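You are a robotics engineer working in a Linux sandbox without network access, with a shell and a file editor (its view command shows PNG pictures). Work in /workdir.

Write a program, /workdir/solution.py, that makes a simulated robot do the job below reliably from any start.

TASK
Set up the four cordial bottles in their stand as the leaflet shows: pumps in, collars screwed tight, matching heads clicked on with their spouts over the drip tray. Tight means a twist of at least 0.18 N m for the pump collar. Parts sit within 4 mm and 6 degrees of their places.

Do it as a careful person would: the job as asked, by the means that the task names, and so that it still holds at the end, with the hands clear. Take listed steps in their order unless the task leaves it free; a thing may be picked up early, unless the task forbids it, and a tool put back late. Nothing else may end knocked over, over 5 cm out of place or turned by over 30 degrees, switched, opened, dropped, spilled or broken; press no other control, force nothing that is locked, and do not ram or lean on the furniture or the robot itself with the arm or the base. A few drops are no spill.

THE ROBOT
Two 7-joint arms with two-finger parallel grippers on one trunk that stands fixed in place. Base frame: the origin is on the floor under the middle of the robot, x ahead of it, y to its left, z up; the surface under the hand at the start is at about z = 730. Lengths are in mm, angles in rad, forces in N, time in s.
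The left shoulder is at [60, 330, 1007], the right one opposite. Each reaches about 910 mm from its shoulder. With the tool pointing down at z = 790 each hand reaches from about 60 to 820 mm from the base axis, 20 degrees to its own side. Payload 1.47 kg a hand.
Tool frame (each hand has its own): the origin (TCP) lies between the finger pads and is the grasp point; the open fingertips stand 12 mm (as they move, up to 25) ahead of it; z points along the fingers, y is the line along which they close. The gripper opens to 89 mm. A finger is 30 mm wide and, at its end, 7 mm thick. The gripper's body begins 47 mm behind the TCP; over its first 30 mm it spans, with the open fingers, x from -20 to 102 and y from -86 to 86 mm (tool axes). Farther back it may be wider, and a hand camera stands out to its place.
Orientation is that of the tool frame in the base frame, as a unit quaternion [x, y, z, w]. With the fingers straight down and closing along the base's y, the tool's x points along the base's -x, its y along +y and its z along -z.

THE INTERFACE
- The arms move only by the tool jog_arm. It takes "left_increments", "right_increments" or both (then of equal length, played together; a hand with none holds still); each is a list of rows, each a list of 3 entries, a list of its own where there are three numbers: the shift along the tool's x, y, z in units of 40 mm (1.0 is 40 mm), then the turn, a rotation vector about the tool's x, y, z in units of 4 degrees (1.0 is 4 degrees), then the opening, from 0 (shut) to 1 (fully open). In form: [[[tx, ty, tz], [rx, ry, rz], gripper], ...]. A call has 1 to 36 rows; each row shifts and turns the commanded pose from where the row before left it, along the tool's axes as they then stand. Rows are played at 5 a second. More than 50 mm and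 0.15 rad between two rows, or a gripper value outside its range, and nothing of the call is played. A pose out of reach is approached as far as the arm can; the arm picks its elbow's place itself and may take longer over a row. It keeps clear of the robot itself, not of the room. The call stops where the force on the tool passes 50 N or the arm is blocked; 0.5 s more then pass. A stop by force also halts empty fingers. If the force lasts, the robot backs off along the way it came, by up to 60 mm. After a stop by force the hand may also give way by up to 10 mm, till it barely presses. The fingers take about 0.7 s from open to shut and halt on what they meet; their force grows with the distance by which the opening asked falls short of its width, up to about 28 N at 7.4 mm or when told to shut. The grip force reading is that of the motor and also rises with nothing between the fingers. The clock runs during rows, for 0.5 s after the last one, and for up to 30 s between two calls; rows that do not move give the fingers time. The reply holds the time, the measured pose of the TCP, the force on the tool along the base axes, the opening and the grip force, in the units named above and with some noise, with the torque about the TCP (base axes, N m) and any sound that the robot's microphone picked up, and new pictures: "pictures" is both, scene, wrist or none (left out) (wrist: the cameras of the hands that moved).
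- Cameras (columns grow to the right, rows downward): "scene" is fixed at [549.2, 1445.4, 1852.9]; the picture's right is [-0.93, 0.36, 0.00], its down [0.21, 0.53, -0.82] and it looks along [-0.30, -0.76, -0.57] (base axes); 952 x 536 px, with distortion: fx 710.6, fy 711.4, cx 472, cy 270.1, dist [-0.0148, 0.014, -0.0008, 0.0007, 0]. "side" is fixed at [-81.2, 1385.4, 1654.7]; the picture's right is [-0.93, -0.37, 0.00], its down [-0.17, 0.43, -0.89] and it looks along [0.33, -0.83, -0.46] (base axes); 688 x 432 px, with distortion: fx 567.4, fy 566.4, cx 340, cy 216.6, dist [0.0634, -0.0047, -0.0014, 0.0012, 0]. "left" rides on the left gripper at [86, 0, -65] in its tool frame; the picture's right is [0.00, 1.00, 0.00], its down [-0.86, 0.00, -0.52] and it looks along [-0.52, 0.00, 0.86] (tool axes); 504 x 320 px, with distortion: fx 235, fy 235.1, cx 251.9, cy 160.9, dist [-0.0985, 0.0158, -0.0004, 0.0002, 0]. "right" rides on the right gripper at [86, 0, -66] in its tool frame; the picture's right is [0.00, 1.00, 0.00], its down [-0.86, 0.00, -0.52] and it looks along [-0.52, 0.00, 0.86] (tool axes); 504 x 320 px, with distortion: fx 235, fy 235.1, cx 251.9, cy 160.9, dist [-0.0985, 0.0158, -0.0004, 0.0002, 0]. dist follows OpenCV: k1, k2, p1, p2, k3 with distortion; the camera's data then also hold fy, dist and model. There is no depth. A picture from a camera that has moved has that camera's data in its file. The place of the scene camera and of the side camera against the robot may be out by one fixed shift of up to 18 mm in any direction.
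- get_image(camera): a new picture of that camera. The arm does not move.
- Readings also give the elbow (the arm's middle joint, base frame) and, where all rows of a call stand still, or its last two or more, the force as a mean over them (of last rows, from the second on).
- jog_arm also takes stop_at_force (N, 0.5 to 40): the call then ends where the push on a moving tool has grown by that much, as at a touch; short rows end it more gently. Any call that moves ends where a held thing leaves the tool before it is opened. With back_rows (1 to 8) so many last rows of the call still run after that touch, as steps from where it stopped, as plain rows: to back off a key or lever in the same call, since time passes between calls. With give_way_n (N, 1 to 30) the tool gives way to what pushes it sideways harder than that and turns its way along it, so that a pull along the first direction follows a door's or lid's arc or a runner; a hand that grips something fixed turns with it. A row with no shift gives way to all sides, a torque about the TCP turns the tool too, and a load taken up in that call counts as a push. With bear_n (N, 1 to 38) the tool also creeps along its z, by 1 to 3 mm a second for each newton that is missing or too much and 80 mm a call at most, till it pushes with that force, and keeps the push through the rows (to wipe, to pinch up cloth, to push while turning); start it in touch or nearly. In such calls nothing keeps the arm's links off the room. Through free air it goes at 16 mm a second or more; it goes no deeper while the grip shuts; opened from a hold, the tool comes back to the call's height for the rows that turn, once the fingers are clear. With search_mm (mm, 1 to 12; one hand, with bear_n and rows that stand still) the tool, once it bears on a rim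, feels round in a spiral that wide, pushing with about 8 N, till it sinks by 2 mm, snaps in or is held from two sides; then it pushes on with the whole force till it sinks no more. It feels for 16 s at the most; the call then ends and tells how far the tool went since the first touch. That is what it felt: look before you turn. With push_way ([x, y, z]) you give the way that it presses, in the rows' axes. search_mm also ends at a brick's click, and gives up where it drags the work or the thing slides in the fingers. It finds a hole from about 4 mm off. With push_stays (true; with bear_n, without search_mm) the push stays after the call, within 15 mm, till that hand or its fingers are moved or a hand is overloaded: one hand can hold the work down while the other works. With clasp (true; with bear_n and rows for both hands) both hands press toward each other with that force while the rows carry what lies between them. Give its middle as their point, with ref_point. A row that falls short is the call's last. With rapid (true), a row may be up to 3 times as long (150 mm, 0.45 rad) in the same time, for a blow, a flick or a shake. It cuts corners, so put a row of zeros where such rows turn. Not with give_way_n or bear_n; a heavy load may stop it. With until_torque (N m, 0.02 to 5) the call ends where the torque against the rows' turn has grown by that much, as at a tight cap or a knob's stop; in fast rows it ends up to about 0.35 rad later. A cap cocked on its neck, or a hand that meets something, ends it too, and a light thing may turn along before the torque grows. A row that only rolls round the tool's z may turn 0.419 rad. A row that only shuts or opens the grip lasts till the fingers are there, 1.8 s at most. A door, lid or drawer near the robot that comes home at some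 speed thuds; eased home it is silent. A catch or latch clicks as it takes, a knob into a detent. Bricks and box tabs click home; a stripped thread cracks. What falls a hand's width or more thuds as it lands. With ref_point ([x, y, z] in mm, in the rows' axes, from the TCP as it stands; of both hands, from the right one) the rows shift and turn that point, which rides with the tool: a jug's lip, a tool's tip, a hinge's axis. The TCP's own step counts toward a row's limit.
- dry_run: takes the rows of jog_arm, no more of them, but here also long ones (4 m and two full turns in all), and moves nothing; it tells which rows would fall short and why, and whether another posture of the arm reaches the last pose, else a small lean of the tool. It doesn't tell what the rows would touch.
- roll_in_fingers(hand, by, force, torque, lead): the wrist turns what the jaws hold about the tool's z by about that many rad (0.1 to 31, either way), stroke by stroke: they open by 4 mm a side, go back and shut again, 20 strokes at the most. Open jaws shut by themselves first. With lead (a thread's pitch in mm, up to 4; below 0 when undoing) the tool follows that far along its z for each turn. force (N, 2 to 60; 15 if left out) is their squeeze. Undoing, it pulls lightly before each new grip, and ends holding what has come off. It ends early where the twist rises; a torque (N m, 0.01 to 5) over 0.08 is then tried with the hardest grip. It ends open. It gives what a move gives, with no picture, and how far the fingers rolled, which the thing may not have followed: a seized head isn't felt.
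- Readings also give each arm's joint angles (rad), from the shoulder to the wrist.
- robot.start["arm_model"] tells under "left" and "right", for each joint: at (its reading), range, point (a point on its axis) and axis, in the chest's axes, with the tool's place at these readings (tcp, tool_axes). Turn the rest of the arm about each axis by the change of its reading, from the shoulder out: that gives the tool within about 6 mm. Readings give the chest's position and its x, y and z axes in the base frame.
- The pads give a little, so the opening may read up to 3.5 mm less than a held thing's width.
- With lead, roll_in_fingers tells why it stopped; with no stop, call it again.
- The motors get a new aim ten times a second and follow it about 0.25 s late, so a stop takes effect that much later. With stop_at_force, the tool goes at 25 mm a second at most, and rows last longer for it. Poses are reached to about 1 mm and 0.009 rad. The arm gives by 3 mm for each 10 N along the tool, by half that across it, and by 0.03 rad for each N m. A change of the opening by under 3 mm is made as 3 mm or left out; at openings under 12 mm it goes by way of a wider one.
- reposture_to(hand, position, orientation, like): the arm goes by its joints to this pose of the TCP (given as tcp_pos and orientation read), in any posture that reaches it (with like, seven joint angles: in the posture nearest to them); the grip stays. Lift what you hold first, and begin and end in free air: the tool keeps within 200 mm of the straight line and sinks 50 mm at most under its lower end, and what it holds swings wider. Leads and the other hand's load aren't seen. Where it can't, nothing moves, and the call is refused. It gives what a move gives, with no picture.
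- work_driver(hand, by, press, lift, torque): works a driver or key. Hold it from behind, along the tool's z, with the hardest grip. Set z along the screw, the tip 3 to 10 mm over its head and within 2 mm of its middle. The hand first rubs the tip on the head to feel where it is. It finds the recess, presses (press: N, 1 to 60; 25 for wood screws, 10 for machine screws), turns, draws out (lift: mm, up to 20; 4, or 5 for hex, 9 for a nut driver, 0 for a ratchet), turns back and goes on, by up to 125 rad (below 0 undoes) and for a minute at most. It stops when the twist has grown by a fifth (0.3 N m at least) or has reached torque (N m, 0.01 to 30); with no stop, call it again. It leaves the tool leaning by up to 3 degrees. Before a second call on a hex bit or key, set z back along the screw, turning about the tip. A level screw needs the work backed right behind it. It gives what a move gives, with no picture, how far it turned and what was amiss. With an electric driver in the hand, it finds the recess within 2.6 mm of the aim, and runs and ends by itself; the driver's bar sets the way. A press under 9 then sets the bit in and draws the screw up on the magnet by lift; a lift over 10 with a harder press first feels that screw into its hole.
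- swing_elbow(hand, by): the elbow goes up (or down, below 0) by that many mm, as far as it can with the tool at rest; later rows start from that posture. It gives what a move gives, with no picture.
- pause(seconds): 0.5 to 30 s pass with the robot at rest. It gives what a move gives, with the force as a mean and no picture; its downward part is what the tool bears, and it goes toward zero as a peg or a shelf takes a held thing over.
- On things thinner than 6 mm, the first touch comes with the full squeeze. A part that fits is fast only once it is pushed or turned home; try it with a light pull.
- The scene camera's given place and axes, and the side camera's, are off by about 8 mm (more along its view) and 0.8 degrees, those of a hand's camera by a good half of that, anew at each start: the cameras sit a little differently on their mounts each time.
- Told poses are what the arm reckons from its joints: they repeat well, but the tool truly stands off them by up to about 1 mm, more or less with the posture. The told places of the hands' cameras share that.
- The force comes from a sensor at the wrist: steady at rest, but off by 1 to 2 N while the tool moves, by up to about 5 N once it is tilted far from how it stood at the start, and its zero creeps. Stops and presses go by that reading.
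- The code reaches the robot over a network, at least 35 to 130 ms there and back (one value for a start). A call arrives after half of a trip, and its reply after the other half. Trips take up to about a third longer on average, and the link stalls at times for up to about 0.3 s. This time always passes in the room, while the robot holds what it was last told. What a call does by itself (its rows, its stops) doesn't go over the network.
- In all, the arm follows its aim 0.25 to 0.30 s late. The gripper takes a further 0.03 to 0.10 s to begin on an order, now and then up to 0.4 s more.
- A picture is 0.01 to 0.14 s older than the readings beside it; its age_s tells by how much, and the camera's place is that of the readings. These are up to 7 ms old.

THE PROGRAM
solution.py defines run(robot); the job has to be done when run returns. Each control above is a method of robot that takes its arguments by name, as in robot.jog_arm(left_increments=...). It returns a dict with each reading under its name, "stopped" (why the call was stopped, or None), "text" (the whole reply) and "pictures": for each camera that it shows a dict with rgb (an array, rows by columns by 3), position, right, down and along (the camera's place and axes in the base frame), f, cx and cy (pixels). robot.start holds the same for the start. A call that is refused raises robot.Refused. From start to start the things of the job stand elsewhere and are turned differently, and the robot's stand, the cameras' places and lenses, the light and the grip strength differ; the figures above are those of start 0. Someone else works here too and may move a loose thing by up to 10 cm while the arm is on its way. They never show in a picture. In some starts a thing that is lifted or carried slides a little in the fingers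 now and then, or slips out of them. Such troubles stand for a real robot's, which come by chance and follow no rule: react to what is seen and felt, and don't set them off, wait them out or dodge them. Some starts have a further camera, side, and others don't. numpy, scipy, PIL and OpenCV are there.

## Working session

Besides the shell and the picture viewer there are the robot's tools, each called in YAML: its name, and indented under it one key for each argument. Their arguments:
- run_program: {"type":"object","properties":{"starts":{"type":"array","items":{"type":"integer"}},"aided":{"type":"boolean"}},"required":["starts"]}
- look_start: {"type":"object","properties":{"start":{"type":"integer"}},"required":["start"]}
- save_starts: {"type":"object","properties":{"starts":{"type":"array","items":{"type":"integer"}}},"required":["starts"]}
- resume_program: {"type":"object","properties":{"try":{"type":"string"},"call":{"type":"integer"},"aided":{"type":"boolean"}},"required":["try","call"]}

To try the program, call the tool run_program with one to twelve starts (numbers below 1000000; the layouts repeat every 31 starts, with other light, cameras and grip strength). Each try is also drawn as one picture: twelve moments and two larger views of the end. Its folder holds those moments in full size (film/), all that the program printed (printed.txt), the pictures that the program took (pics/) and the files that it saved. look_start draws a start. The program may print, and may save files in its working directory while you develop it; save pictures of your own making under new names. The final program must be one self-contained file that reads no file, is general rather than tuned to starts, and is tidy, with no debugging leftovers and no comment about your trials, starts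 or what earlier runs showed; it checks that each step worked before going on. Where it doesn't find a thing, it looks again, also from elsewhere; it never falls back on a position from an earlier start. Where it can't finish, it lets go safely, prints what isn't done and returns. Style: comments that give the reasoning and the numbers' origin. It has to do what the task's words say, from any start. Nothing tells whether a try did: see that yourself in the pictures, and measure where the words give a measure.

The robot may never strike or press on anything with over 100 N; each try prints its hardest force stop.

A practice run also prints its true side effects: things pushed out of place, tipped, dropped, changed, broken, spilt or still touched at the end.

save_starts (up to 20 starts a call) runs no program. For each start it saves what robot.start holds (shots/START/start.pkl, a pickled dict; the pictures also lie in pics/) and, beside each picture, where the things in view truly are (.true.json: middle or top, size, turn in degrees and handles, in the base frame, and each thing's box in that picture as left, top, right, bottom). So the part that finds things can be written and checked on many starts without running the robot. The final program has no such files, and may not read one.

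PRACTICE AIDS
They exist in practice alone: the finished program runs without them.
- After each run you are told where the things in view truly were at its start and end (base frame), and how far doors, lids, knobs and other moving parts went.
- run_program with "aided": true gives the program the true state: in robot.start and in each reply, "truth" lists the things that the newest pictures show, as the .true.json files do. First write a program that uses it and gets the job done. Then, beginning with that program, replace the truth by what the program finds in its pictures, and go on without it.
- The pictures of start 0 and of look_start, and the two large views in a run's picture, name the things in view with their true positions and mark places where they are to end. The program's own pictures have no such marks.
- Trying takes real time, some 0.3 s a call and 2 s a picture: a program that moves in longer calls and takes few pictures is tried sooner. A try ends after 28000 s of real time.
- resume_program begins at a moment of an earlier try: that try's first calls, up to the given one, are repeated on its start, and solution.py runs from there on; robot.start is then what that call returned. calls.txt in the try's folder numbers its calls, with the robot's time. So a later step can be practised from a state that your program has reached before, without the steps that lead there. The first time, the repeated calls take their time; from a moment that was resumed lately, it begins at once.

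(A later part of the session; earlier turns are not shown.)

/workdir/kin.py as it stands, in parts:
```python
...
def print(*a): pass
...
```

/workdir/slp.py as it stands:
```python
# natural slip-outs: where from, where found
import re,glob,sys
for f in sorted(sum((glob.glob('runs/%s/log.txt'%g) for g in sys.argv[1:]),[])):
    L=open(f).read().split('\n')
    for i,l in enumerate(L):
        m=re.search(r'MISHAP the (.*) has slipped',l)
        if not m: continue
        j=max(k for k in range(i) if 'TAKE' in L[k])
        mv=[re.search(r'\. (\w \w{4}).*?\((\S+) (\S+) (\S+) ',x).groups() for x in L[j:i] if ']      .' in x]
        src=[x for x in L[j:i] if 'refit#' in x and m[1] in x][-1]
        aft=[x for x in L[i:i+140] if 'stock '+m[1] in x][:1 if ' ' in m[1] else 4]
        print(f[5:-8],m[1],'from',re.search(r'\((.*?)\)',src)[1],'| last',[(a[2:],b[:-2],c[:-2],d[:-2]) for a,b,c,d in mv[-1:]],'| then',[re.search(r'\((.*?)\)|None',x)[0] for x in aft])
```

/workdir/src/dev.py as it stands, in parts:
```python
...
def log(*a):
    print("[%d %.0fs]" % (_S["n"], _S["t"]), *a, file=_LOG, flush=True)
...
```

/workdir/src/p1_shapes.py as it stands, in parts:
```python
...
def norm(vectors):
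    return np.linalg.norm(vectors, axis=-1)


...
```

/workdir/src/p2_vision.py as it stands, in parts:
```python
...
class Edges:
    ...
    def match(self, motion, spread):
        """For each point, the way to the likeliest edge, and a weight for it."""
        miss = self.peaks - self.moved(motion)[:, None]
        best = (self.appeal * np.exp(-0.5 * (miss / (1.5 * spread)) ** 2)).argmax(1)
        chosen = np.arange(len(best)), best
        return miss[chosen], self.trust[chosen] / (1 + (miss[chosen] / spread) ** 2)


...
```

run_program:
  starts: [166,178,200,203,234,238,239,207]
  aided: true

```text
start 166: the program ran to its end; ended at 1314 s after 666 calls; force stops 0; side effects: none; picture: runs/025_start166/film.png
truly, at the start (base frame, mm): bottle stand middle [512.0, 130.0, 758.0], turned -90.0 degrees; cordial bottle middle [503.0, 488.0, 807.0], turned -107.0 degrees; pump middle [600.0, -87.0, 825.0], turned -90.0 degrees; cordial bottle middle [397.0, 554.0, 807.0], turned 92.0 degrees; pump middle [600.0, -149.0, 825.0], turned -90.0 degrees; cordial bottle middle [484.0, 346.0, 807.0], turned 121.0 degrees; pump middle [600.0, -211.0, 825.0], turned -90.0 degrees; cordial bottle middle [360.0, 386.0, 807.0], turned 110.0 degrees; pump middle [600.0, -273.0, 825.0], turned -90.0 degrees; pump collar middle [369.0, -11.0, 739.0], turned 160.0 degrees; pump head middle [402.0, -147.0, 748.0], turned -90.0 degrees; pump collar middle [532.0, -95.0, 745.0], turned 168.0 degrees; pump head middle [541.0, -326.0, 742.0], turned -106.0 degrees; pump collar middle [485.0, -183.0, 745.0], turned -156.0 degrees; pump head middle [453.0, -89.0, 748.0], turned -84.0 degrees; pump collar middle [457.0, -325.0, 744.0], turned -87.0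 degrees
truly, at the end (base frame, mm): bottle stand middle [513.0, 130.0, 758.0], turned -90.0 degrees; cordial bottle middle [540.0, 235.0, 817.0], turned -92.0 degrees; pump middle [541.0, 95.0, 847.0], turned -90.0 degrees; cordial bottle middle [541.0, 166.0, 817.0], turned 0.0 degrees; pump middle [541.0, 236.0, 847.0], turned -49.0 degrees; cordial bottle middle [540.0, 95.0, 817.0], turned -2.0 degrees; pump middle [541.0, 166.0, 847.0], turned -36.0 degrees; cordial bottle middle [540.0, 25.0, 817.0], turned -2.0 degrees; pump middle [541.0, 25.0, 847.0], turned -70.0 degrees; pump collar middle [540.0, 25.0, 883.0], turned 167.0 degrees; pump head middle [518.0, 236.0, 929.0], turned -90.0 degrees; pump collar middle [540.0, 95.0, 883.0], turned -78.0 degrees; pump head middle [519.0, 166.0, 930.0], turned -90.0 degrees; pump collar middle [540.0, 235.0, 883.0], turned -132.0 degrees; pump head middle [518.0, 95.0, 929.0], turned -90.0 degrees; pump collar middle [541.0, 166.0, 883.0], turned -37.0 degrees
Looking round again: the collar is not where it was.

start 178: the program ran to its end; ended at 1208 s after 579 calls; force stops 0; side effects: none; picture: runs/025_start178/film.png
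truly, at the start (base frame, mm): bottle stand middle [561.0, 130.0, 758.0], turned -86.0 degrees; cordial bottle middle [597.0, 541.0, 807.0], turned -53.0 degrees; pump middle [650.0, -87.0, 825.0], turned -90.0 degrees; cordial bottle middle [416.0, 543.0, 807.0], turned -75.0 degrees; pump middle [650.0, -149.0, 825.0], turned -90.0 degrees; cordial bottle middle [573.0, 424.0, 807.0], turned -5.0 degrees; pump middle [650.0, -211.0, 825.0], turned -90.0 degrees; cordial bottle middle [519.0, 331.0, 807.0], turned 32.0 degrees; pump middle [650.0, -273.0, 825.0], turned -90.0 degrees; pump collar middle [562.0, -56.0, 745.0], turned -173.0 degrees; pump head middle [447.0, -110.0, 748.0], turned -82.0 degrees; pump collar middle [587.0, -144.0, 745.0], turned 41.0 degrees; pump head middle [465.0, -304.0, 748.0], turned 51.0 degrees; pump collar middle [550.0, -214.0, 745.0], turned -90.0 degrees; pump head middle [407.0, -26.0, 742.0], turned -100.0 degrees; pump collar middle [557.0, -272.0, 745.0], turned 110.0 degrees
truly, at the end (base frame, mm): bottle stand middle [561.0, 130.0, 758.0], turned -86.0 degrees; cordial bottle middle [580.0, 237.0, 817.0], turned -178.0 degrees; pump middle [587.0, 167.0, 847.0], turned -92.0 degrees; cordial bottle middle [586.0, 167.0, 817.0], turned -87.0 degrees; pump middle [581.0, 237.0, 847.0], turned -70.0 degrees; cordial bottle middle [591.0, 97.0, 817.0], turned -88.0 degrees; pump middle [591.0, 98.0, 847.0], turned -79.0 degrees; cordial bottle middle [597.0, 28.0, 817.0], turned -87.0 degrees; pump middle [597.0, 27.0, 847.0], turned -66.0 degrees; pump collar middle [586.0, 167.0, 883.0], turned 51.0 degrees; pump head middle [558.0, 236.0, 929.0], turned -86.0 degrees; pump collar middle [580.0, 237.0, 883.0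], turned 172.0 degrees; pump head middle [564.0, 165.0, 929.0], turned -86.0 degrees; pump collar middle [591.0, 97.0, 883.0], turned -62.0 degrees; pump head middle [568.0, 96.0, 929.0], turned -86.0 degrees; pump collar middle [597.0, 28.0, 883.0], turned -176.0 degrees
Looking round again: the teal bottle has slipped out of the fingers.

start 200: the program ran to its end; ended at 1181 s after 563 calls; force stops 0; side effects: none; picture: runs/025_start200/film.png
truly, at the start (base frame, mm): bottle stand middle [478.0, 28.0, 758.0], turned 15.0 degrees; cordial bottle middle [519.0, 300.0, 807.0], turned -168.0 degrees; pump middle [600.0, -187.0, 825.0], turned -90.0 degrees; cordial bottle middle [446.0, 442.0, 807.0], turned 10.0 degrees; pump middle [600.0, -249.0, 825.0], turned -90.0 degrees; cordial bottle middle [425.0, 149.0, 756.0], turned 57.0 degrees; pump middle [600.0, -311.0, 825.0], turned -90.0 degrees; cordial bottle middle [366.0, 384.0, 807.0], turned 20.0 degrees; pump middle [600.0, -373.0, 825.0], turned -90.0 degrees; pump collar middle [500.0, -178.0, 745.0], turned -90.0 degrees; pump head middle [402.0, -247.0, 748.0], turned -90.0 degrees; pump collar middle [332.0, -186.0, 743.0], turned 53.0 degrees; pump head middle [373.0, -413.0, 748.0], turned 5.0 degrees; pump collar middle [399.0, -120.0, 739.0], turned -100.0 degrees; pump head middle [548.0, -254.0, 748.0], turned -172.0 degrees; pump collar middle [500.0, -382.0, 745.0], turned -90.0 degrees
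truly, at the end (base frame, mm): bottle stand middle [479.0, 28.0, 758.0], turned 15.0 degrees; cordial bottle middle [370.0, 27.0, 817.0], turned -167.0 degrees; pump middle [506.0, 64.0, 847.0], turned -68.0 degrees; cordial bottle middle [438.0, 45.0, 817.0], turned 13.0 degrees; pump middle [573.0, 82.0, 847.0], turned -63.0 degrees; cordial bottle middle [506.0, 64.0, 817.0], turned 13.0 degrees; pump middle [370.0, 27.0, 847.0], turned -56.0 degrees; cordial bottle middle [574.0, 81.0, 817.0], turned 13.0 degrees; pump middle [438.0, 45.0, 847.0], turned -38.0 degrees; pump collar middle [574.0, 81.0, 883.0], turned -66.0 degrees; pump head middle [376.0, 5.0, 929.0], turned 15.0 degrees; pump collar middle [438.0, 45.0, 883.0], turned -179.0 degrees; pump head middle [443.0, 23.0, 929.0], turned 15.0 degrees; pump collar middle [370.0, 27.0, 883.0], turned -93.0 degrees; pump head middle [511.0, 42.0, 929.0], turned 15.0 degrees; pump collar middle [506.0, 64.0, 883.0], turned -8.0 degrees

start 203: the program ran to its end; ended at 1452 s after 683 calls; force stops 0; side effects: none; picture: runs/025_start203/film.png
truly, at the start (base frame, mm): bottle stand middle [640.0, 75.0, 758.0], turned -174.0 degrees; cordial bottle middle [664.0, 421.0, 807.0], turned -43.0 degrees; pump middle [752.0, -119.0, 825.0], turned -95.0 degrees; cordial bottle middle [592.0, 503.0, 807.0], turned -11.0 degrees; pump middle [747.0, -180.0, 825.0], turned -95.0 degrees; cordial bottle middle [653.0, 315.0, 807.0], turned -35.0 degrees; pump middle [741.0, -242.0, 825.0], turned -95.0 degrees; cordial bottle middle [507.0, 330.0, 807.0], turned 13.0 degrees; pump middle [735.0, -304.0, 825.0], turned -95.0 degrees; pump collar middle [694.0, -232.0, 745.0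], turned -111.0 degrees; pump head middle [550.0, -160.0, 748.0], turned -95.0 degrees; pump collar middle [682.0, -145.0, 745.0], turned 111.0 degrees; pump head middle [505.0, -302.0, 748.0], turned 96.0 degrees; pump collar middle [594.0, -217.0, 745.0], turned -93.0 degrees; pump head middle [510.0, -94.0, 748.0], turned 168.0 degrees; pump collar middle [599.0, -291.0, 745.0], turned 96.0 degrees
truly, at the end (base frame, mm): bottle stand middle [602.0, 90.0, 758.0], turned -154.0 degrees; cordial bottle middle [708.0, 112.0, 817.0], turned -66.0 degrees; pump middle [582.0, 50.0, 847.0], turned -75.0 degrees; cordial bottle middle [645.0, 81.0, 817.0], turned 24.0 degrees; pump middle [519.0, 19.0, 847.0], turned -59.0 degrees; cordial bottle middle [583.0, 50.0, 817.0], turned 24.0 degrees; pump middle [645.0, 81.0, 847.0], turned -77.0 degrees; cordial bottle middle [520.0, 19.0, 817.0], turned 25.0 degrees; pump middle [708.0, 112.0, 847.0], turned -76.0 degrees; pump collar middle [520.0, 19.0, 883.0], turned 130.0 degrees; pump head middle [698.0, 133.0, 929.0], turned -154.0 degrees; pump collar middle [583.0, 50.0, 883.0], turned -65.0 degrees; pump head middle [635.0, 102.0, 929.0], turned -154.0 degrees; pump collar middle [708.0, 112.0, 883.0], turned -74.0 degrees; pump head middle [573.0, 71.0, 928.0], turned -156.0 degrees; pump collar middle [645.0, 81.0, 883.0], turned 131.0 degrees
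Looking round again: the collar has slipped out of the fingers.
Looking round again: the red head has slipped out of the fingers.

start 234: the program ran to its end; ended at 1643 s after 797 calls; force stops 0; side effects: none; picture: runs/025_start234/film.png
truly, at the start (base frame, mm): bottle stand middle [640.0, 75.0, 758.0], turned -174.0 degrees; cordial bottle middle [664.0, 421.0, 807.0], turned -43.0 degrees; pump middle [752.0, -119.0, 825.0], turned -95.0 degrees; cordial bottle middle [592.0, 503.0, 807.0], turned -11.0 degrees; pump middle [747.0, -180.0, 825.0], turned -95.0 degrees; cordial bottle middle [653.0, 315.0, 807.0], turned -35.0 degrees; pump middle [741.0, -242.0, 825.0], turned -95.0 degrees; cordial bottle middle [507.0, 330.0, 807.0], turned 13.0 degrees; pump middle [735.0, -304.0, 825.0], turned -95.0 degrees; pump collar middle [694.0, -232.0, 745.0], turned -111.0 degrees; pump head middle [550.0, -160.0, 748.0], turned -95.0 degrees; pump collar middle [682.0, -145.0, 745.0], turned 111.0 degrees; pump head middle [505.0, -302.0, 748.0], turned 96.0 degrees; pump collar middle [594.0, -217.0, 745.0], turned -93.0 degrees; pump head middle [510.0, -94.0, 748.0], turned 168.0 degrees; pump collar middle [599.0, -291.0, 745.0], turned 96.0 degrees
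truly, at the end (base frame, mm): bottle stand middle [603.0, 90.0, 758.0], turned -154.0 degrees; cordial bottle middle [709.0, 111.0, 817.0], turned -154.0 degrees; pump middle [521.0, 18.0, 847.0], turned -72.0 degrees; cordial bottle middle [646.0, 80.0, 817.0], turned 24.0 degrees; pump middle [584.0, 50.0, 847.0], turned -76.0 degrees; cordial bottle middle [584.0, 50.0, 817.0], turned 24.0 degrees; pump middle [710.0, 111.0, 847.0], turned -74.0 degrees; cordial bottle middle [521.0, 18.0, 817.0], turned 25.0 degrees; pump middle [646.0, 80.0, 847.0], turned -75.0 degrees; pump collar middle [584.0, 50.0, 883.0], turned -33.0 degrees; pump head middle [700.0, 132.0, 929.0], turned -154.0 degrees; pump collar middle [521.0, 18.0, 883.0], turned -17.0 degrees; pump head middle [636.0, 101.0, 929.0], turned -154.0 degrees; pump collar middle [709.0, 111.0, 883.0], turned -72.0 degrees; pump head middle [574.0, 70.0, 929.0], turned -154.0 degrees; pump collar middle [646.0, 80.0, 883.0], turned 130.0 degrees
Looking round again: the pump has slipped out of the fingers.
Looking round again: the collar is not where it was.
Looking round again: the collar does not go into its seat.

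start 238: the program ran to its end; ended at 1161 s after 529 calls; force stops 0; side effects: none; picture: runs/025_start238/film.png
truly, at the start (base frame, mm): bottle stand middle [641.0, 38.0, 758.0], turned -93.0 degrees; cordial bottle middle [494.0, 126.0, 756.0], turned -106.0 degrees; pump middle [750.0, -187.0, 825.0], turned -90.0 degrees; cordial bottle middle [538.0, 398.0, 807.0], turned 165.0 degrees; pump middle [750.0, -249.0, 825.0], turned -90.0 degrees; cordial bottle middle [583.0, 270.0, 807.0], turned -178.0 degrees; pump middle [750.0, -311.0, 825.0], turned -90.0 degrees; cordial bottle middle [639.0, 359.0, 807.0], turned -151.0 degrees; pump middle [750.0, -373.0, 825.0], turned -90.0 degrees; pump collar middle [653.0, -158.0, 745.0], turned 22.0 degrees; pump head middle [489.0, -226.0, 748.0], turned -99.0 degrees; pump collar middle [674.0, -298.0, 745.0], turned -153.0 degrees; pump head middle [534.0, -394.0, 748.0], turned 44.0 degrees; pump collar middle [477.0, -164.0, 743.0], turned 138.0 degrees; pump head middle [667.0, -231.0, 748.0], turned 65.0 degrees; pump collar middle [629.0, -402.0, 745.0], turned 106.0 degrees
truly, at the end (base frame, mm): bottle stand middle [693.0, 27.0, 758.0], turned -104.0 degrees; cordial bottle middle [747.0, 123.0, 817.0], turned 166.0 degrees; pump middle [747.0, 123.0, 847.0], turned -67.0 degrees; cordial bottle middle [729.0, 54.0, 817.0], turned 166.0 degrees; pump middle [729.0, 55.0, 847.0], turned -68.0 degrees; cordial bottle middle [711.0, -14.0, 817.0], turned 166.0 degrees; pump middle [694.0, -82.0, 847.0], turned -75.0 degrees; cordial bottle middle [694.0, -81.0, 817.0], turned 163.0 degrees; pump middle [711.0, -14.0, 847.0], turned -44.0 degrees; pump collar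 middle [694.0, -81.0, 883.0], turned -118.0 degrees; pump head middle [489.0, -226.0, 748.0], turned -99.0 degrees; pump collar middle [729.0, 54.0, 889.0], turned -122.0 degrees; pump head middle [534.0, -394.0, 748.0], turned 44.0 degrees; pump collar middle [747.0, 123.0, 889.0], turned -62.0 degrees; pump head middle [668.0, -231.0, 748.0], turned 65.0 degrees; pump collar middle [711.0, -14.0, 889.0], turned 136.0 degrees
Looking round again: the stand is not where it was.
Looking round again: no hand can stand over the teal bottle.
Looking round again: no hand can stand over the green bottle.
Looking round again: no hand can stand over the red bottle.
Looking round again: no hand can stand over the teal bottle.
Looking round again: no hand can stand over the green bottle.
Not done at the red bottle: the collar is not tight.
Not done at the teal bottle: the collar is not tight.
Not done at the green bottle: the collar is not tight.
Not done at the yellow bottle: the head is not in place.
Not done at the yellow bottle: the head is not clicked on.
Not done at the red bottle: the head is not in place.
Not done at the red bottle: the head is not clicked on.
Not done at the teal bottle: the head is not in place.
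Not done at the teal bottle: the head is not clicked on.
Not done at the green bottle: the head is not in place.
Not done at the green bottle: the head is not clicked on.

start 239: the program ran to its end; ended at 1367 s after 527 calls; force stops 0; side effects: none; picture: runs/025_start239/film.png
truly, at the start (base frame, mm): bottle stand middle [567.0, 121.0, 758.0], turned -170.0 degrees; cordial bottle middle [638.0, 406.0, 807.0], turned -117.0 degrees; pump middle [700.0, -137.0, 825.0], turned -90.0 degrees; cordial bottle middle [459.0, 471.0, 807.0], turned 29.0 degrees; pump middle [700.0, -199.0, 825.0], turned -90.0 degrees; cordial bottle middle [554.0, 289.0, 807.0], turned -70.0 degrees; pump middle [700.0, -261.0, 825.0], turned -90.0 degrees; cordial bottle middle [464.0, 343.0, 807.0], turned -107.0 degrees; pump middle [700.0, -323.0, 825.0], turned -90.0 degrees; pump collar middle [652.0, -131.0, 745.0], turned 167.0 degrees; pump head middle [502.0, -197.0, 748.0], turned -90.0 degrees; pump collar middle [585.0, -191.0, 745.0], turned 103.0 degrees; pump head middle [559.0, -396.0, 742.0], turned -60.0 degrees; pump collar middle [600.0, -264.0, 745.0], turned -90.0 degrees; pump head middle [548.0, -120.0, 748.0], turned -152.0 degrees; pump collar middle [433.0, -324.0, 744.0], turned -3.0 degrees
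truly, at the end (base frame, mm): bottle stand middle [567.0, 121.0, 758.0], turned -170.0 degrees; cordial bottle middle [675.0, 112.0, 817.0], turned -82.0 degrees; pump middle [471.0, 75.0, 847.0], turned -49.0 degrees; cordial bottle middle [606.0, 100.0, 817.0], turned 8.0 degrees; pump middle [675.0, 112.0, 847.0], turned -69.0 degrees; cordial bottle middle [538.0, 87.0, 817.0], turned -82.0 degrees; pump middle [606.0, 100.0, 847.0], turned -54.0 degrees; cordial bottle middle [469.0, 75.0, 817.0], turned -79.0 degrees; pump middle [538.0, 87.0, 847.0], turned -55.0 degrees; pump collar middle [224.0, 55.0, 63.0], turned -46.0 degrees; pump head middle [502.0, -197.0, 748.0], turned -90.0 degrees; pump collar middle [675.0, 112.0, 883.0], turned 120.0 degrees; pump head middle [559.0, -396.0, 742.0], turned -60.0 degrees; pump collar middle [606.0, 100.0, 883.0], turned -81.0 degrees; pump head middle [548.0, -120.0, 748.0], turned -152.0 degrees; pump collar middle [538.0, 87.0, 883.0], turned 20.0 degrees
Looking round again: the collar has slipped out of the fingers.
Looking round again: no collar is to be seen.
Looking round again: no collar is to be seen.
Looking round again: no collar is to be seen.
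Looking round again: no collar is to be seen.
Looking round again: no collar is to be seen.
Not done at the yellow bottle: the collar is not in place.
Not done at the yellow bottle: the collar is not tight.
Not done at the teal bottle: the head is not in place.
Not done at the teal bottle: the head is not clicked on.
Not done at the green bottle: the head is not in place.
Not done at the green bottle: the head is not clicked on.
Not done at the red bottle: the head is not in place.
Not done at the red bottle: the head is not clicked on.
Not done at the yellow bottle: the head is not in place.
Not done at the yellow bottle: the head is not clicked on.

start 207: the program ran to its end; ended at 1541 s after 752 calls; force stops 0; side effects: none; picture: runs/025_start207/film.png
truly, at the start (base frame, mm): bottle stand middle [641.0, 38.0, 758.0], turned -93.0 degrees; cordial bottle middle [493.0, 124.0, 756.0], turned -105.0 degrees; pump middle [750.0, -187.0, 825.0], turned -90.0 degrees; cordial bottle middle [538.0, 398.0, 807.0], turned 165.0 degrees; pump middle [750.0, -249.0, 825.0], turned -90.0 degrees; cordial bottle middle [583.0, 270.0, 807.0], turned -178.0 degrees; pump middle [750.0, -311.0, 825.0], turned -90.0 degrees; cordial bottle middle [639.0, 359.0, 807.0], turned -151.0 degrees; pump middle [750.0, -373.0, 825.0], turned -90.0 degrees; pump collar middle [653.0, -158.0, 745.0], turned 22.0 degrees; pump head middle [489.0, -225.0, 748.0], turned -99.0 degrees; pump collar middle [674.0, -298.0, 745.0], turned -153.0 degrees; pump head middle [534.0, -394.0, 748.0], turned 44.0 degrees; pump collar middle [477.0, -164.0, 743.0], turned 138.0 degrees; pump head middle [668.0, -230.0, 748.0], turned 65.0 degrees; pump collar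 middle [629.0, -402.0, 745.0], turned 106.0 degrees
truly, at the end (base frame, mm): bottle stand middle [632.0, 43.0, 758.0], turned -94.0 degrees; cordial bottle middle [666.0, 146.0, 817.0], turned -95.0 degrees; pump middle [665.0, 146.0, 847.0], turned -47.0 degrees; cordial bottle middle [662.0, 76.0, 817.0], turned 85.0 degrees; pump middle [661.0, 76.0, 847.0], turned -76.0 degrees; cordial bottle middle [657.0, 6.0, 817.0], turned 85.0 degrees; pump middle [658.0, 7.0, 847.0], turned -87.0 degrees; cordial bottle middle [653.0, -63.0, 817.0], turned 175.0 degrees; pump middle [653.0, -64.0, 847.0], turned -59.0 degrees; pump collar middle [653.0, -63.0, 883.0], turned -2.0 degrees; pump head middle [643.0, 147.0, 929.0], turned -93.0 degrees; pump collar middle [657.0, 6.0, 883.0], turned -163.0 degrees; pump head middle [638.0, 78.0, 929.0], turned -93.0 degrees; pump collar middle [666.0, 146.0, 883.0], turned -67.0 degrees; pump head middle [635.0, 8.0, 929.0], turned -93.0 degrees; pump collar middle [662.0, 76.0, 883.0], turned 126.0 degrees
Looking round again: the stand is not where it was.
Looking round again: the red bottle does not go into its seat.
```

```bash
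cd /workdir; grep -n -m1 -B8 -A22 "MISHAP" runs/025_start238/log.txt | cut -c1-180 | grep -v '\]      \. . repo\|stock' ; grep -m2 "stock stand" runs/025_start238/log.txt; grep "stock stand\|SLIDE\|stock leaf\|stock pump rack" runs/025_start238/log.txt | tail -5; echo; grep -n -m1 -B9 "MISHAP" runs/025_start239/log.txt | cut -c1-200
```

```text
56-[34 93s]      . l jog_  (668.7 36.8 858.2 y177.4 t0.2) w 31.5 F [ 0.2 -0.1 -0.2] T [0.   0.03 0.01] 
57-[34 93s]   refit#1 stand (641.2 37.9 730.0 y-92.8 t0.0) d [-0.1 -0.5 -0. ] agr 0.45 ERR [ 0.2 -0.1 -0. ] tilt 0
58-[35 95s]      . l jog_ {'stop_at_force': 6} (668.9 36.8 821.9 y176.9 t0.3) w 31.5 F [0.2 0.2 0.3] T [-0.05  0.03  0.01] 
59-[36 96s]      . l jog_  (668.8 36.8 821.9 y176.9 t0.3) w 31.5 F [0.1 0.3 0.1] T [-0.05  0.01  0.01] 
60-[36 96s]   refit#2 stand (641.2 37.7 730.0 y-92.9 t0.0) d [-0.  -0.2 -0. ] agr 0.24 ERR far
61:[36 96s] MISHAP the stand is not where it was
65-[40 104s]      . l jog_  (400.1 120.3 1080.1 y0.1 t10.1) w 19.8 F [ 0.2  0.1 -0.1] T [-0.01  0.03  0.  ] 
66-[41 105s]      . l jog_  (400.1 120.3 1080.2 y0.1 t10.1) w 19.8 F [0.4 0.  0. ] T [0.   0.05 0.  ] 
68-[43 112s]      . l jog_  (499.9 230.3 1069.6 y-89.9 t0.1) w 49.8 F [-0.2  0.  -0.2] T [-0.01 -0.04  0.  ] 
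69-[44 113s]      . l jog_  (499.9 230.3 1069.6 y-89.9 t0.1) w 49.8 F [-0.2 -0.1 -0.1] T [ 0.   -0.04  0.  ] 
71-[46 118s]      . l jog_  (480.0 200.2 1080.0 y89.8 t0.3) w 88.9 F [ 0.3 -0.1 -0.1] T [-0.01  0.04  0.02] 
72-[47 119s]      . l jog_  (480.0 200.2 1080.0 y89.8 t0.3) w 88.9 F [ 0.1 -0.1 -0.2] T [-0.01  0.01  0.02] 
74-[49 126s]      . l jog_  (400.1 420.1 1089.9 y-15.0 t9.8) w 88.9 F [-0.2  0.   0. ] T [ 0.   -0.03  0.  ] 
75-[50 126s]      . l jog_  (400.0 420.1 1089.9 y-15.0 t9.8) w 88.9 F [0. 0. 0.] T [0. 0. 0.] 
77-[52 133s]      . r jog_  (479.6 -130.0 1060.0 y-90.2 t0.2) w 20.5 F [-0.1 -0.2  0.1] T [ 0.02 -0.03  0.01] 
78-[53 134s]      . r jog_  (479.6 -130.0 1060.0 y-90.2 t0.2) w 20.5 F [-0.1 -0.3 -0.1] T [ 0.03 -0.03  0.01] 
80-[55 139s]      . r jog_  (479.3 -180.0 1060.1 y90.2 t0.2) w 50.2 F [-0.1  0.2  0. ] T [-0.03 -0.03  0.  ] 
81-[56 140s]      . r jog_  (479.3 -180.0 1060.1 y90.2 t0.2) w 50.2 F [-0.2  0.1  0.1] T [-0.01 -0.04  0.  ] 
83-[58 144s]      . r jog_  (480.0 -449.7 1050.0 y90.2 t0.1) w 88.9 F [0.  0.3 0. ] T [-0.05 -0.01  0.01] 
[29 55s]    stock stand (641.3 38.4 730.0 y-92.8 t0.0) agr 0.65 ERR [ 0.3  0.4 -0. ] tilt 0
[65 153s]    stock stand (730.6 37.8 730.0 y-94.0 t0.0) agr 0.58 ERR [-0.4  0.8 -0. ] tilt 0
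[459 959s] SLIDE 
[528 1161s]    stock stand (693.9 28.3 730.0 y-104.2 t0.0) agr 0.62 ERR [0.9 1.3 0. ] tilt 0
[528 1161s]    stock pump rack (751.6 -278.8 736.0 y90.1 t0.0) agr 0.79 
[528 1161s]    stock leaflet (884.0 -7.0 730.0 y-93.2 t0.0) agr 0.59 
[528 1161s] SLIDE 

546-[333 803s]      . r jog_ {'stop_at_force': 6} (643.2 -132.4 795.6 y-165.3 t45.1) w 51.3 F [-0.7 -0.8  0.2] T [ 0.09 -0.04  0.02] 
547-[334 804s]      . r jog_  (643.1 -132.4 795.7 y-165.3 t45.1) w 51.3 F [-0.7 -0.7  0.2] T [ 0.07 -0.03  0.01] 
548-[334 804s]   refit#145 collar (650.9 -130.8 736.0 y-0.0 t0.0) d [ 0.2 -0.3 -0. ] agr 0.41 ERR [-1.1  0.2  0.5] tilt 0
549-[335 806s]      . r jog_ {'stop_at_force': 6} (644.3 -132.8 766.8 y-165.3 t45.1) w 51.3 F [-0.9 -1.   0.9] T [0.09 0.   0.03] 
550-[336 808s]      . r jog_  (644.4 -133.2 766.8 y-164.9 t44.8) w 35.9 F [-0.8 -0.5  0.2] T [ 0.06 -0.06 -0.02] 
551-[337 809s]      . r jog_  (643.2 -133.1 832.0 y-164.9 t44.7) w 35.9 F [-0.9 -0.7  0.1] T [ 0.09 -0.06  0.  ] 
552-[338 810s]      . r jog_  (643.5 -132.8 831.8 y-164.9 t44.8) w 35.9 F [-1.  -0.6  0. ] T [ 0.08 -0.08 -0.01] 
553-[338 810s]   hold#146 collar change [-0.3 -0.0 -0.0 | -0.0 -0.0 -0.0] vs nominal [0.2 -0.0 0.7 | -0.0 0.2 -0.0] agr 0.42 ERR [-0.5  0.   0.5] tilt 0
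554-[338 810s] PLACE right cost 10.5 grasp 9.0 foot 0 tool (461.7 70.4 910.8 y-154.4 t44.8) way [0. 0. 1.]
555:[338 810s] MISHAP the collar has slipped out of the fingers
```

```bash
cd /workdir && grep -n "MISHAP" runs/025_start207/log.txt runs/025_start234/log.txt; n=$(grep -n -m1 MISHAP runs/025_start207/log.txt | cut -d: -f1); sed -n "$((n-22)),$((n))p" runs/025_start207/log.txt | cut -c1-200
```

```text
runs/025_start207/log.txt:139:[85 195s] MISHAP the stand is not where it was
runs/025_start207/log.txt:331:[208 440s] MISHAP the red bottle does not go into its seat
runs/025_start234/log.txt:378:[232 425s] MISHAP the pump has slipped out of the fingers
runs/025_start234/log.txt:711:[432 960s] MISHAP the collar is not where it was
runs/025_start234/log.txt:850:[512 1149s] MISHAP the collar does not go into its seat
[72 173s]      . r repo  (484.5 90.1 827.4 y74.9 t15.2) w 67.6 F [-0.5  0.2 -0.1] T [-0.03 -0.06 -0.02] 
[73 174s]      . r jog_  (484.6 89.7 827.4 y74.9 t15.2) w 67.6 F [-0.1  0.  -0.1] T [ 0.   -0.03  0.  ] 
[73 174s]   refit#3 teal bottle (511.2 193.2 755.5 y-14.9 t90.0) d [0.3 1.7 0. ] agr 0.45 ERR [-0.   0.6 -0.5] tilt 90
[74 177s]      . r jog_ {'stop_at_force': 6} (483.9 93.4 789.0 y75.4 t14.9) w 67.6 F [ 0.   0.1 -0.2] T [-0.01 -0.01 -0.01] 
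[75 178s]      . r jog_  (483.9 93.3 788.9 y75.4 t14.9) w 67.6 F [ 0.  -0.2 -0.2] T [0.03 0.   0.  ] 
[75 178s]   refit#4 teal bottle (511.2 193.7 755.5 y-14.8 t90.0) d [0.1 0.5 0. ] agr 0.4 ERR [ 0.1  1.1 -0.5] tilt 90
[76 180s]      . r jog_ {'stop_at_force': 6} (484.4 92.5 761.7 y75.4 t14.9) w 67.6 F [-0.1 -0.2 -0.1] T [ 0.02 -0.01 -0.01] 
[77 182s]      . r jog_  (484.6 92.4 761.9 y75.4 t14.9) w 52.0 F [0.1 0.  0. ] T [-0.01  0.01  0.  ] 
[78 183s]      . r jog_  (484.1 91.9 826.3 y75.4 t14.9) w 52.0 F [-0.3  0.2 -0.8] T [-0.05 -0.04 -0.02] 
[79 184s]      . r jog_  (484.3 92.2 826.5 y75.4 t14.9) w 52.0 F [-0.1  0.1 -0.6] T [-0.05 -0.01 -0.01] 
[79 184s]   hold#5 teal bottle change [1.4 -0.0 1.5 | 0.0 -0.0 -0.2] vs nominal [1.1 -0.0 1.3 | 0.0 -0.1 -0.2] agr 0.24 ERR [-0.5 -0.6  0.5] tilt 90
[79 184s] PLACE right cost 0.7 grasp 15.0 foot 0 tool (663.5 149.8 849.2 y-92.9 t75.1) way [0. 0. 1.]
[80 189s]      . r repo  (665.7 72.8 917.0 y-90.0 t30.0) w 52.0 F [ 0.   0.  -0.5] T [-0.01 -0.01 -0.01] 
[81 190s]      . r jog_  (665.4 73.1 916.9 y-90.0 t30.0) w 52.0 F [ 0.1 -0.1 -0.5] T [0.01 0.01 0.  ] 
[81 190s]   hold#6 teal bottle change [0.1 0.0 -0.0 | -0.0 -0.0 0.1] vs nominal [1.2 -0.0 1.3 | 0.0 -0.1 -0.1] agr 0.43 ERR [-0.5 -1.3  0.6] tilt 45
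[81 190s]   refit#7 stand (630.8 50.6 730.0 y-93.1 t0.0) d [ 0.3 -0.8 -0. ] agr 0.7 ERR [-0.2 -1.4  0. ] tilt 0
[82 192s]      . r repo  (645.8 127.0 908.9 y-90.3 t53.6) w 52.0 F [ 0.1 -0.2 -0.4] T [-0.01  0.01  0.01] 
[83 193s]      . r repo  (663.8 148.7 914.7 y-93.1 t75.2) w 52.0 F [-0.2 -0.1 -0.3] T [-0.06 -0.01 -0.02] 
[84 194s]      . r jog_  (664.4 149.5 903.5 y-92.8 t75.2) w 52.0 F [ 0.  -0.2 -0.1] T [-0.06  0.   -0.01] 
[85 195s]      . r jog_  (664.2 149.7 902.9 y-93.0 t75.1) w 52.0 F [-0.2 -0.1 -0.1] T [-0.08  0.   -0.03] 
[85 195s]   hold#8 teal bottle change [-0.2 0.0 -0.4 | 0.0 -0.0 0.1] vs nominal [1.0 0.0 0.8 | 0.0 -0.1 -0.1] agr 0.48 ERR [-0.5 -1.2 -0.8] tilt 0
[85 195s]   refit#9 stand (630.8 50.6 730.0 y-93.1 t0.0) d [ 0.  0. -0.] agr 0.7 ERR [-0.2 -1.4  0. ] tilt 0
[85 195s] MISHAP the stand is not where it was
```

```bash
cd /workdir && python3 slp.py '025_*' | cut -c1-300; python3 - <<'E'
import re,numpy as np,glob
R=[]
for d in glob.glob('runs/025_*'):
    T={int(l.split()[0]):float(l.split()[1]) for l in open(d+'/calls.txt') if l[0].isdigit()}
    P={};off=0
    for l in open(d+'/log.txt'):
        if 'MISHAP' in l: break
        m=re.match(r'\[(\d+) \S+ +\. (\w) (\w{4}).*?\((\S+) (\S+) (\S+) ',l)
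        if m:
            n=int(m[1]);p=np.array(m.groups()[3:],float)
            if m[3]=='repo' and m[2] in P and n>30: R.append((np.linalg.norm(p-P[m[2]]),T[n]-T[n-1]))
            P[m[2]]=p
R=np.array(R)
for a in range(0,450,50):
    s=R[(R[:,0]>=a)&(R[:,0]<a+50),1]
    if len(s): print(a,len(s),np.percentile(s,[5,25,50]).round(1))
E
n=331; sed -n "$((n-62)),$((n))p" runs/025_start207/log.txt | grep -v ' repo ' | cut -c1-175
```

```text
025_start178 teal bottle from 597.6 541.0 736.0 y37.4 t0.0 | last [('jog_', '597', '540', '841')] | then ['(597.1 540.1 736.0 y39.9 t0.0)']
025_start203 collar from 693.6 -231.6 736.0 y-0.0 t0.0 | last [('jog_', '686', '-233', '767')] | then ['(581.9 50.7 874.0 y-153.7 t0.0)', '(651.2 -245.9 736.0 y-0.0 t0.0)', '(706.0 112.7 874.0 y-153.7 t0.0)', '(643.9 81.9 874.0 y-153.7 t0.0)']
025_start203 red head from 505.0 -115.9 736.0 y167.7 t0.0 | last [('jog_', '505', '-115', '834')] | then ['(580.7 -85.4 746.8 y136.1 t79.9)']
025_start234 pump from 751.6 -118.8 744.0 y84.7 t0.0 | last [('jog_', '748', '-120', '900')] | then ['(743.7 -211.9 736.0 y84.7 t0.0)', '(647.9 80.1 766.0 y-153.7 t0.0)', '(585.4 52.3 766.0 y-153.7 t0.0)', '(752.3 -119.3 744.0 y84.7 t0.0)']
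025_start239 collar from 650.9 -130.8 736.0 y-0.0 t0.0 | last [('jog_', '643', '-132', '831')] | then ['None', '(673.9 112.1 874.0 y-169.8 t0.0)', '(537.0 87.1 874.0 y-169.8 t0.0)', '(605.6 99.6 874.0 y-139.9 t0.0)']
0 65 [0.9 1.3 1.5]
50 78 [1.  1.2 1.7]
100 89 [1.1 1.3 1.6]
150 60 [1.2 1.6 2.2]
200 56 [1.5 1.8 2.4]
250 38 [1.5 2.2 2.4]
300 16 [2.5 2.8 3.5]
350 12 [2.  2.3 2.8]
400 11 [1.8 2.4 2.8]
[168 356s]      . l jog_  (656.0 15.3 906.7 y86.0 t0.7) w 52.0 F [0.9 2.1 2.5] T [ 0.28 -0.03  0.07] 
[169 357s]      . l jog_  (656.0 15.1 906.7 y86.0 t0.8) w 52.0 F [1.  2.1 2.1] T [ 0.3  -0.04  0.08] 
[169 357s]   hold#28 red bottle change [0.2 0.1 -0.0 | -0.0 -0.0 0.3] vs nominal [2.0 -0.0 -0.0 | 0.0 0.1 1.3] agr 0.27 ERR [ 0.2  1.5 20.8] tilt 2
[169 357s]   refit#29 stand (631.4 52.2 730.0 y-93.3 t0.0) d [ 0.3  0.3 -0. ] agr 0.55 ERR [0.4 0.2 0. ] tilt 0
[170 358s]      . l jog_ {'stop_at_force': 6} (656.6 14.5 894.2 y85.5 t0.6) w 52.0 F [0.9 2.9 0.3] T [0.46 0.17 0.07] 
[171 360s]      . l jog_ {'stop_at_force': 6} (656.1 12.9 873.6 y85.5 t0.5) w 52.0 F [0.9 1.4 0.2] T [0.26 0.13 0.05] stopped in row 2 (left hand): the force on the tool chang
[171 360s]   down: left 21.7 lateral [-0.5 -0.8]
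[172 361s]      . l jog_ {'stop_at_force': 6} (656.4 13.2 873.6 y85.5 t0.4) w 52.0 F [1.  1.2 0.7] T [0.27 0.12 0.05] stopped in row 1 (left hand): the force on the tool chang
[173 363s]      . l jog_  (656.4 11.3 915.9 y85.4 t0.6) w 52.0 F [ 0.4 -0.2 -0.1] T [0.03 0.08 0.01] 
[175 365s]      . l jog_  (658.3 8.6 969.6 y85.4 t0.2) w 52.0 F [ 0.9 -0.5 -0.4] T [0.07 0.16 0.01] 
[175 365s]   hold#30 red bottle change [0.5 0.1 -0.0 | 0.0 -0.0 -0.2] vs nominal [2.5 0.1 -0.0 | 0.0 0.1 1.1] agr 0.35 ERR [ 0.4  1.  20.7] tilt 1
[175 365s]   refit#31 stand (631.3 50.3 730.0 y-93.5 t0.0) d [-0.1 -1.9 -0. ] agr 0.56 ERR [0.3 0.3 0. ] tilt 0
[177 368s]      . l jog_  (656.7 11.1 905.5 y85.5 t0.5) w 52.0 F [-1.4  0.   0.3] T [0.15 0.2  0.06] 
[178 369s]      . l jog_  (656.7 11.1 905.5 y85.5 t0.5) w 52.0 F [-0.7  0.2  0. ] T [0.1  0.29 0.06] 
[178 369s]   hold#32 red bottle change [0.4 0.0 6.2 | -0.0 -0.0 -0.2] vs nominal [2.9 0.1 6.2 | 0.0 0.1 0.9] agr 0.33 ERR [-0.3  1.2 27.8] tilt 0
[178 369s]   refit#33 stand (631.2 50.6 730.0 y-93.4 t0.0) d [-0.2  0.3 -0. ] agr 0.56 ERR [0.2 0.6 0. ] tilt 0
[179 370s]      . l jog_  (656.7 12.0 899.9 y85.5 t0.2) w 52.0 F [ 0.   0.6 -0.2] T [0.21 0.19 0.07] 
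[180 371s]      . l jog_  (656.6 11.9 899.8 y85.5 t0.2) w 52.0 F [ 0.2  0.9 -0.7] T [0.23 0.22 0.09] 
[180 371s]   hold#34 red bottle change [-0.0 0.1 -0.0 | -0.0 -0.0 0.1] vs nominal [2.9 0.2 6.2 | 0.0 0.1 1.0] agr 0.34 ERR [-0.4  0.8 27.1] tilt 1
[180 371s]   refit#35 stand (631.2 50.8 730.0 y-93.4 t0.0) d [ 0.1  0.2 -0. ] agr 0.57 ERR [0.2 0.8 0. ] tilt 0
[181 372s]      . l jog_ {'stop_at_force': 6} (656.7 11.4 891.6 y85.7 t0.4) w 52.0 F [-0.9  1.7  1.4] T [0.41 0.23 0.1 ] 
[182 374s]      . l jog_ {'stop_at_force': 6} (656.5 10.7 873.2 y85.8 t0.5) w 52.0 F [-0.7  0.8 -0.3] T [0.19 0.17 0.05] stopped in row 2 (left hand): the force on the tool ch
[182 374s]   down: left 27.5 lateral [-0.  -0.6]
[183 375s]      . l jog_ {'stop_at_force': 6} (657.0 10.9 873.1 y85.5 t0.3) w 52.0 F [0.  0.  0.6] T [0.11 0.09 0.04] stopped in row 1 (left hand): the force on the tool chang
[184 392s]      . l jog_ {'bear_n': 8, 'search_mm': 5} (654.4 2.1 873.6 y88.3 t1.2) w 52.0 F [ 4.3 -0.2  7.5] T [ 0.24  0.04 -0.07] the left tool went since the first touch: [
[185 393s]      . l jog_  (652.0 2.6 904.0 y88.1 t0.5) w 52.0 F [ 2.4 -0.4 -0.4] T [ 0.03 -0.18 -0.05] 
[187 396s]      . l jog_  (659.4 7.9 970.1 y85.4 t0.2) w 52.0 F [ 0.5 -0.4 -0.7] T [0.04 0.11 0.01] 
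[187 396s]   hold#36 red bottle change [0.1 0.0 -0.0 | 0.0 -0.0 -0.1] vs nominal [2.9 0.2 6.2 | 0.0 0.1 0.9] agr 0.35 ERR [ 0.3  0.8 27.4] tilt 0
[187 396s]   refit#37 stand (628.7 51.5 730.0 y-94.2 t0.0) d [-2.5  0.7 -0. ] agr 0.36 ERR [ 0.7 10.5  0. ] tilt 0
[189 398s]      . l jog_  (654.4 9.4 912.0 y84.9 t0.4) w 52.0 F [-0.3 -1.  17.1] T [0.41 0.37 0.04] 
[190 399s]      . l jog_  (654.2 8.9 912.2 y84.9 t0.5) w 52.0 F [ 0.1 -1.5 16.4] T [0.34 0.32 0.03] 
[190 399s]   hold#38 red bottle change [0.4 -0.1 0.0 | -0.0 0.0 -0.4] vs nominal [3.4 0.2 6.2 | 0.0 0.1 0.4] agr 0.33 ERR [-0.5  0.4 26.5] tilt 1
[190 399s]   refit#39 stand (628.9 51.4 730.0 y-94.1 t0.0) d [ 0.2 -0.1 -0. ] agr 0.42 ERR [ 0.9 10.4  0. ] tilt 0
[191 400s]      . l jog_  (653.9 5.3 910.1 y85.0 t1.3) w 52.0 F [-2.2 -5.6 27.9] T [0.1  0.26 0.02] 
[192 401s]      . l jog_  (653.9 4.8 909.7 y85.0 t1.4) w 52.0 F [-2.  -6.2 27.3] T [0.05 0.2  0.04] 
[192 401s]   hold#40 red bottle change [0.0 -0.0 0.0 | 0.0 0.0 -0.0] vs nominal [3.4 0.2 6.2 | 0.0 0.1 0.4] agr 0.14 ERR [ 0.4 -1.4 25.9] tilt 4
[192 401s]   refit#41 stand (628.8 51.3 730.0 y-94.1 t0.0) d [-0.  -0.1 -0. ] agr 0.41 ERR [ 0.8 10.3  0. ] tilt 0
[193 402s]      . l jog_  (655.2 10.6 902.8 y85.7 t0.3) w 52.0 F [-1.6 -5.8 30. ] T [-0.02  0.09  0.04] 
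[194 403s]      . l jog_  (655.2 10.5 902.8 y85.7 t0.3) w 52.0 F [-0.9 -6.4 29.4] T [-0.02  0.12  0.  ] 
[194 403s]   hold#42 red bottle change [-0.4 0.1 -0.0 | 0.0 -0.0 -0.7] vs nominal [3.0 0.3 6.2 | -0.0 0.1 -0.2] agr 0.29 ERR [ 0.3  0.5 18.1] tilt 4
[194 403s]   refit#43 stand (628.9 51.3 730.0 y-94.1 t0.0) d [ 0.1 -0.  -0. ] agr 0.42 ERR [ 0.9 10.3  0. ] tilt 0
[195 404s]      . l jog_ {'stop_at_force': 6} (655.6 11.3 899.1 y85.7 t0.5) w 52.0 F [ 0.2 -0.7  0.2] T [0.08 0.06 0.01] stopped in row 1 (left hand): the force on the tool ch
[196 406s]      . l jog_ {'stop_at_force': 6} (654.5 11.2 894.8 y85.7 t0.5) w 52.0 F [-0.5 -0.7  0.6] T [0.02 0.13 0.02] stopped in row 1 (left hand): the force on the tool ch
[196 406s]   down: left 49.1 lateral [ 0.6 -0.2]
[197 407s]      . l jog_ {'stop_at_force': 6} (654.5 11.2 894.8 y85.7 t0.5) w 52.0 F [ 0.2 -0.7  0.8] T [0.07 0.13 0.02] stopped in row 1 (left hand): the force on the tool ch
[198 424s]      . l jog_ {'bear_n': 8, 'search_mm': 5} (658.2 7.9 893.7 y86.5 t0.6) w 52.0 F [-4.   1.7  7.8] T [0.47 0.28 0.12] the left tool went since the first touch: [3.6
[199 425s]      . l jog_  (659.2 6.8 906.1 y86.4 t0.5) w 52.0 F [ 0.1 -0.4  0. ] T [0.06 0.05 0.02] 
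[199 425s] SET_DOWN 
[204 434s]      . l jog_  (493.4 124.5 900.3 y175.8 t0.1) w 52.0 F [0.4 0.3 0. ] T [-0.06  0.09  0.02] 
[204 434s]   hold#44 red bottle change [-0.0 0.0 0.0 | -0.0 0.0 0.0] vs nominal [3.0 0.3 6.2 | -0.0 0.1 -0.2] agr 0.11 ERR [-0.5  0.4 10.6] tilt 7
[205 435s]      . l jog_  (496.1 125.6 875.0 y176.4 t0.5) w 52.0 F [ 0.4 -0.3  0.4] T [0.02 0.07 0.02] 
[206 438s]      . l jog_ {'stop_at_force': 3.0} (496.4 124.9 843.0 y176.3 t0.1) w 52.0 F [ 0.7 -0.2  0.7] T [0.03 0.08 0.02] stopped in row 3 (left hand): the force on the too
[207 439s]      . l jog_  (496.4 124.9 842.9 y176.3 t0.1) w 68.0 F [ 0.5 -0.3  0.7] T [0.03 0.1  0.03] 
[208 440s]      . l jog_  (496.2 124.9 933.2 y176.3 t0.2) w 68.0 F [ 0.8 -0.3  0.5] T [0.04 0.15 0.01] 
[208 440s] MISHAP the red bottle does not go into its seat
```

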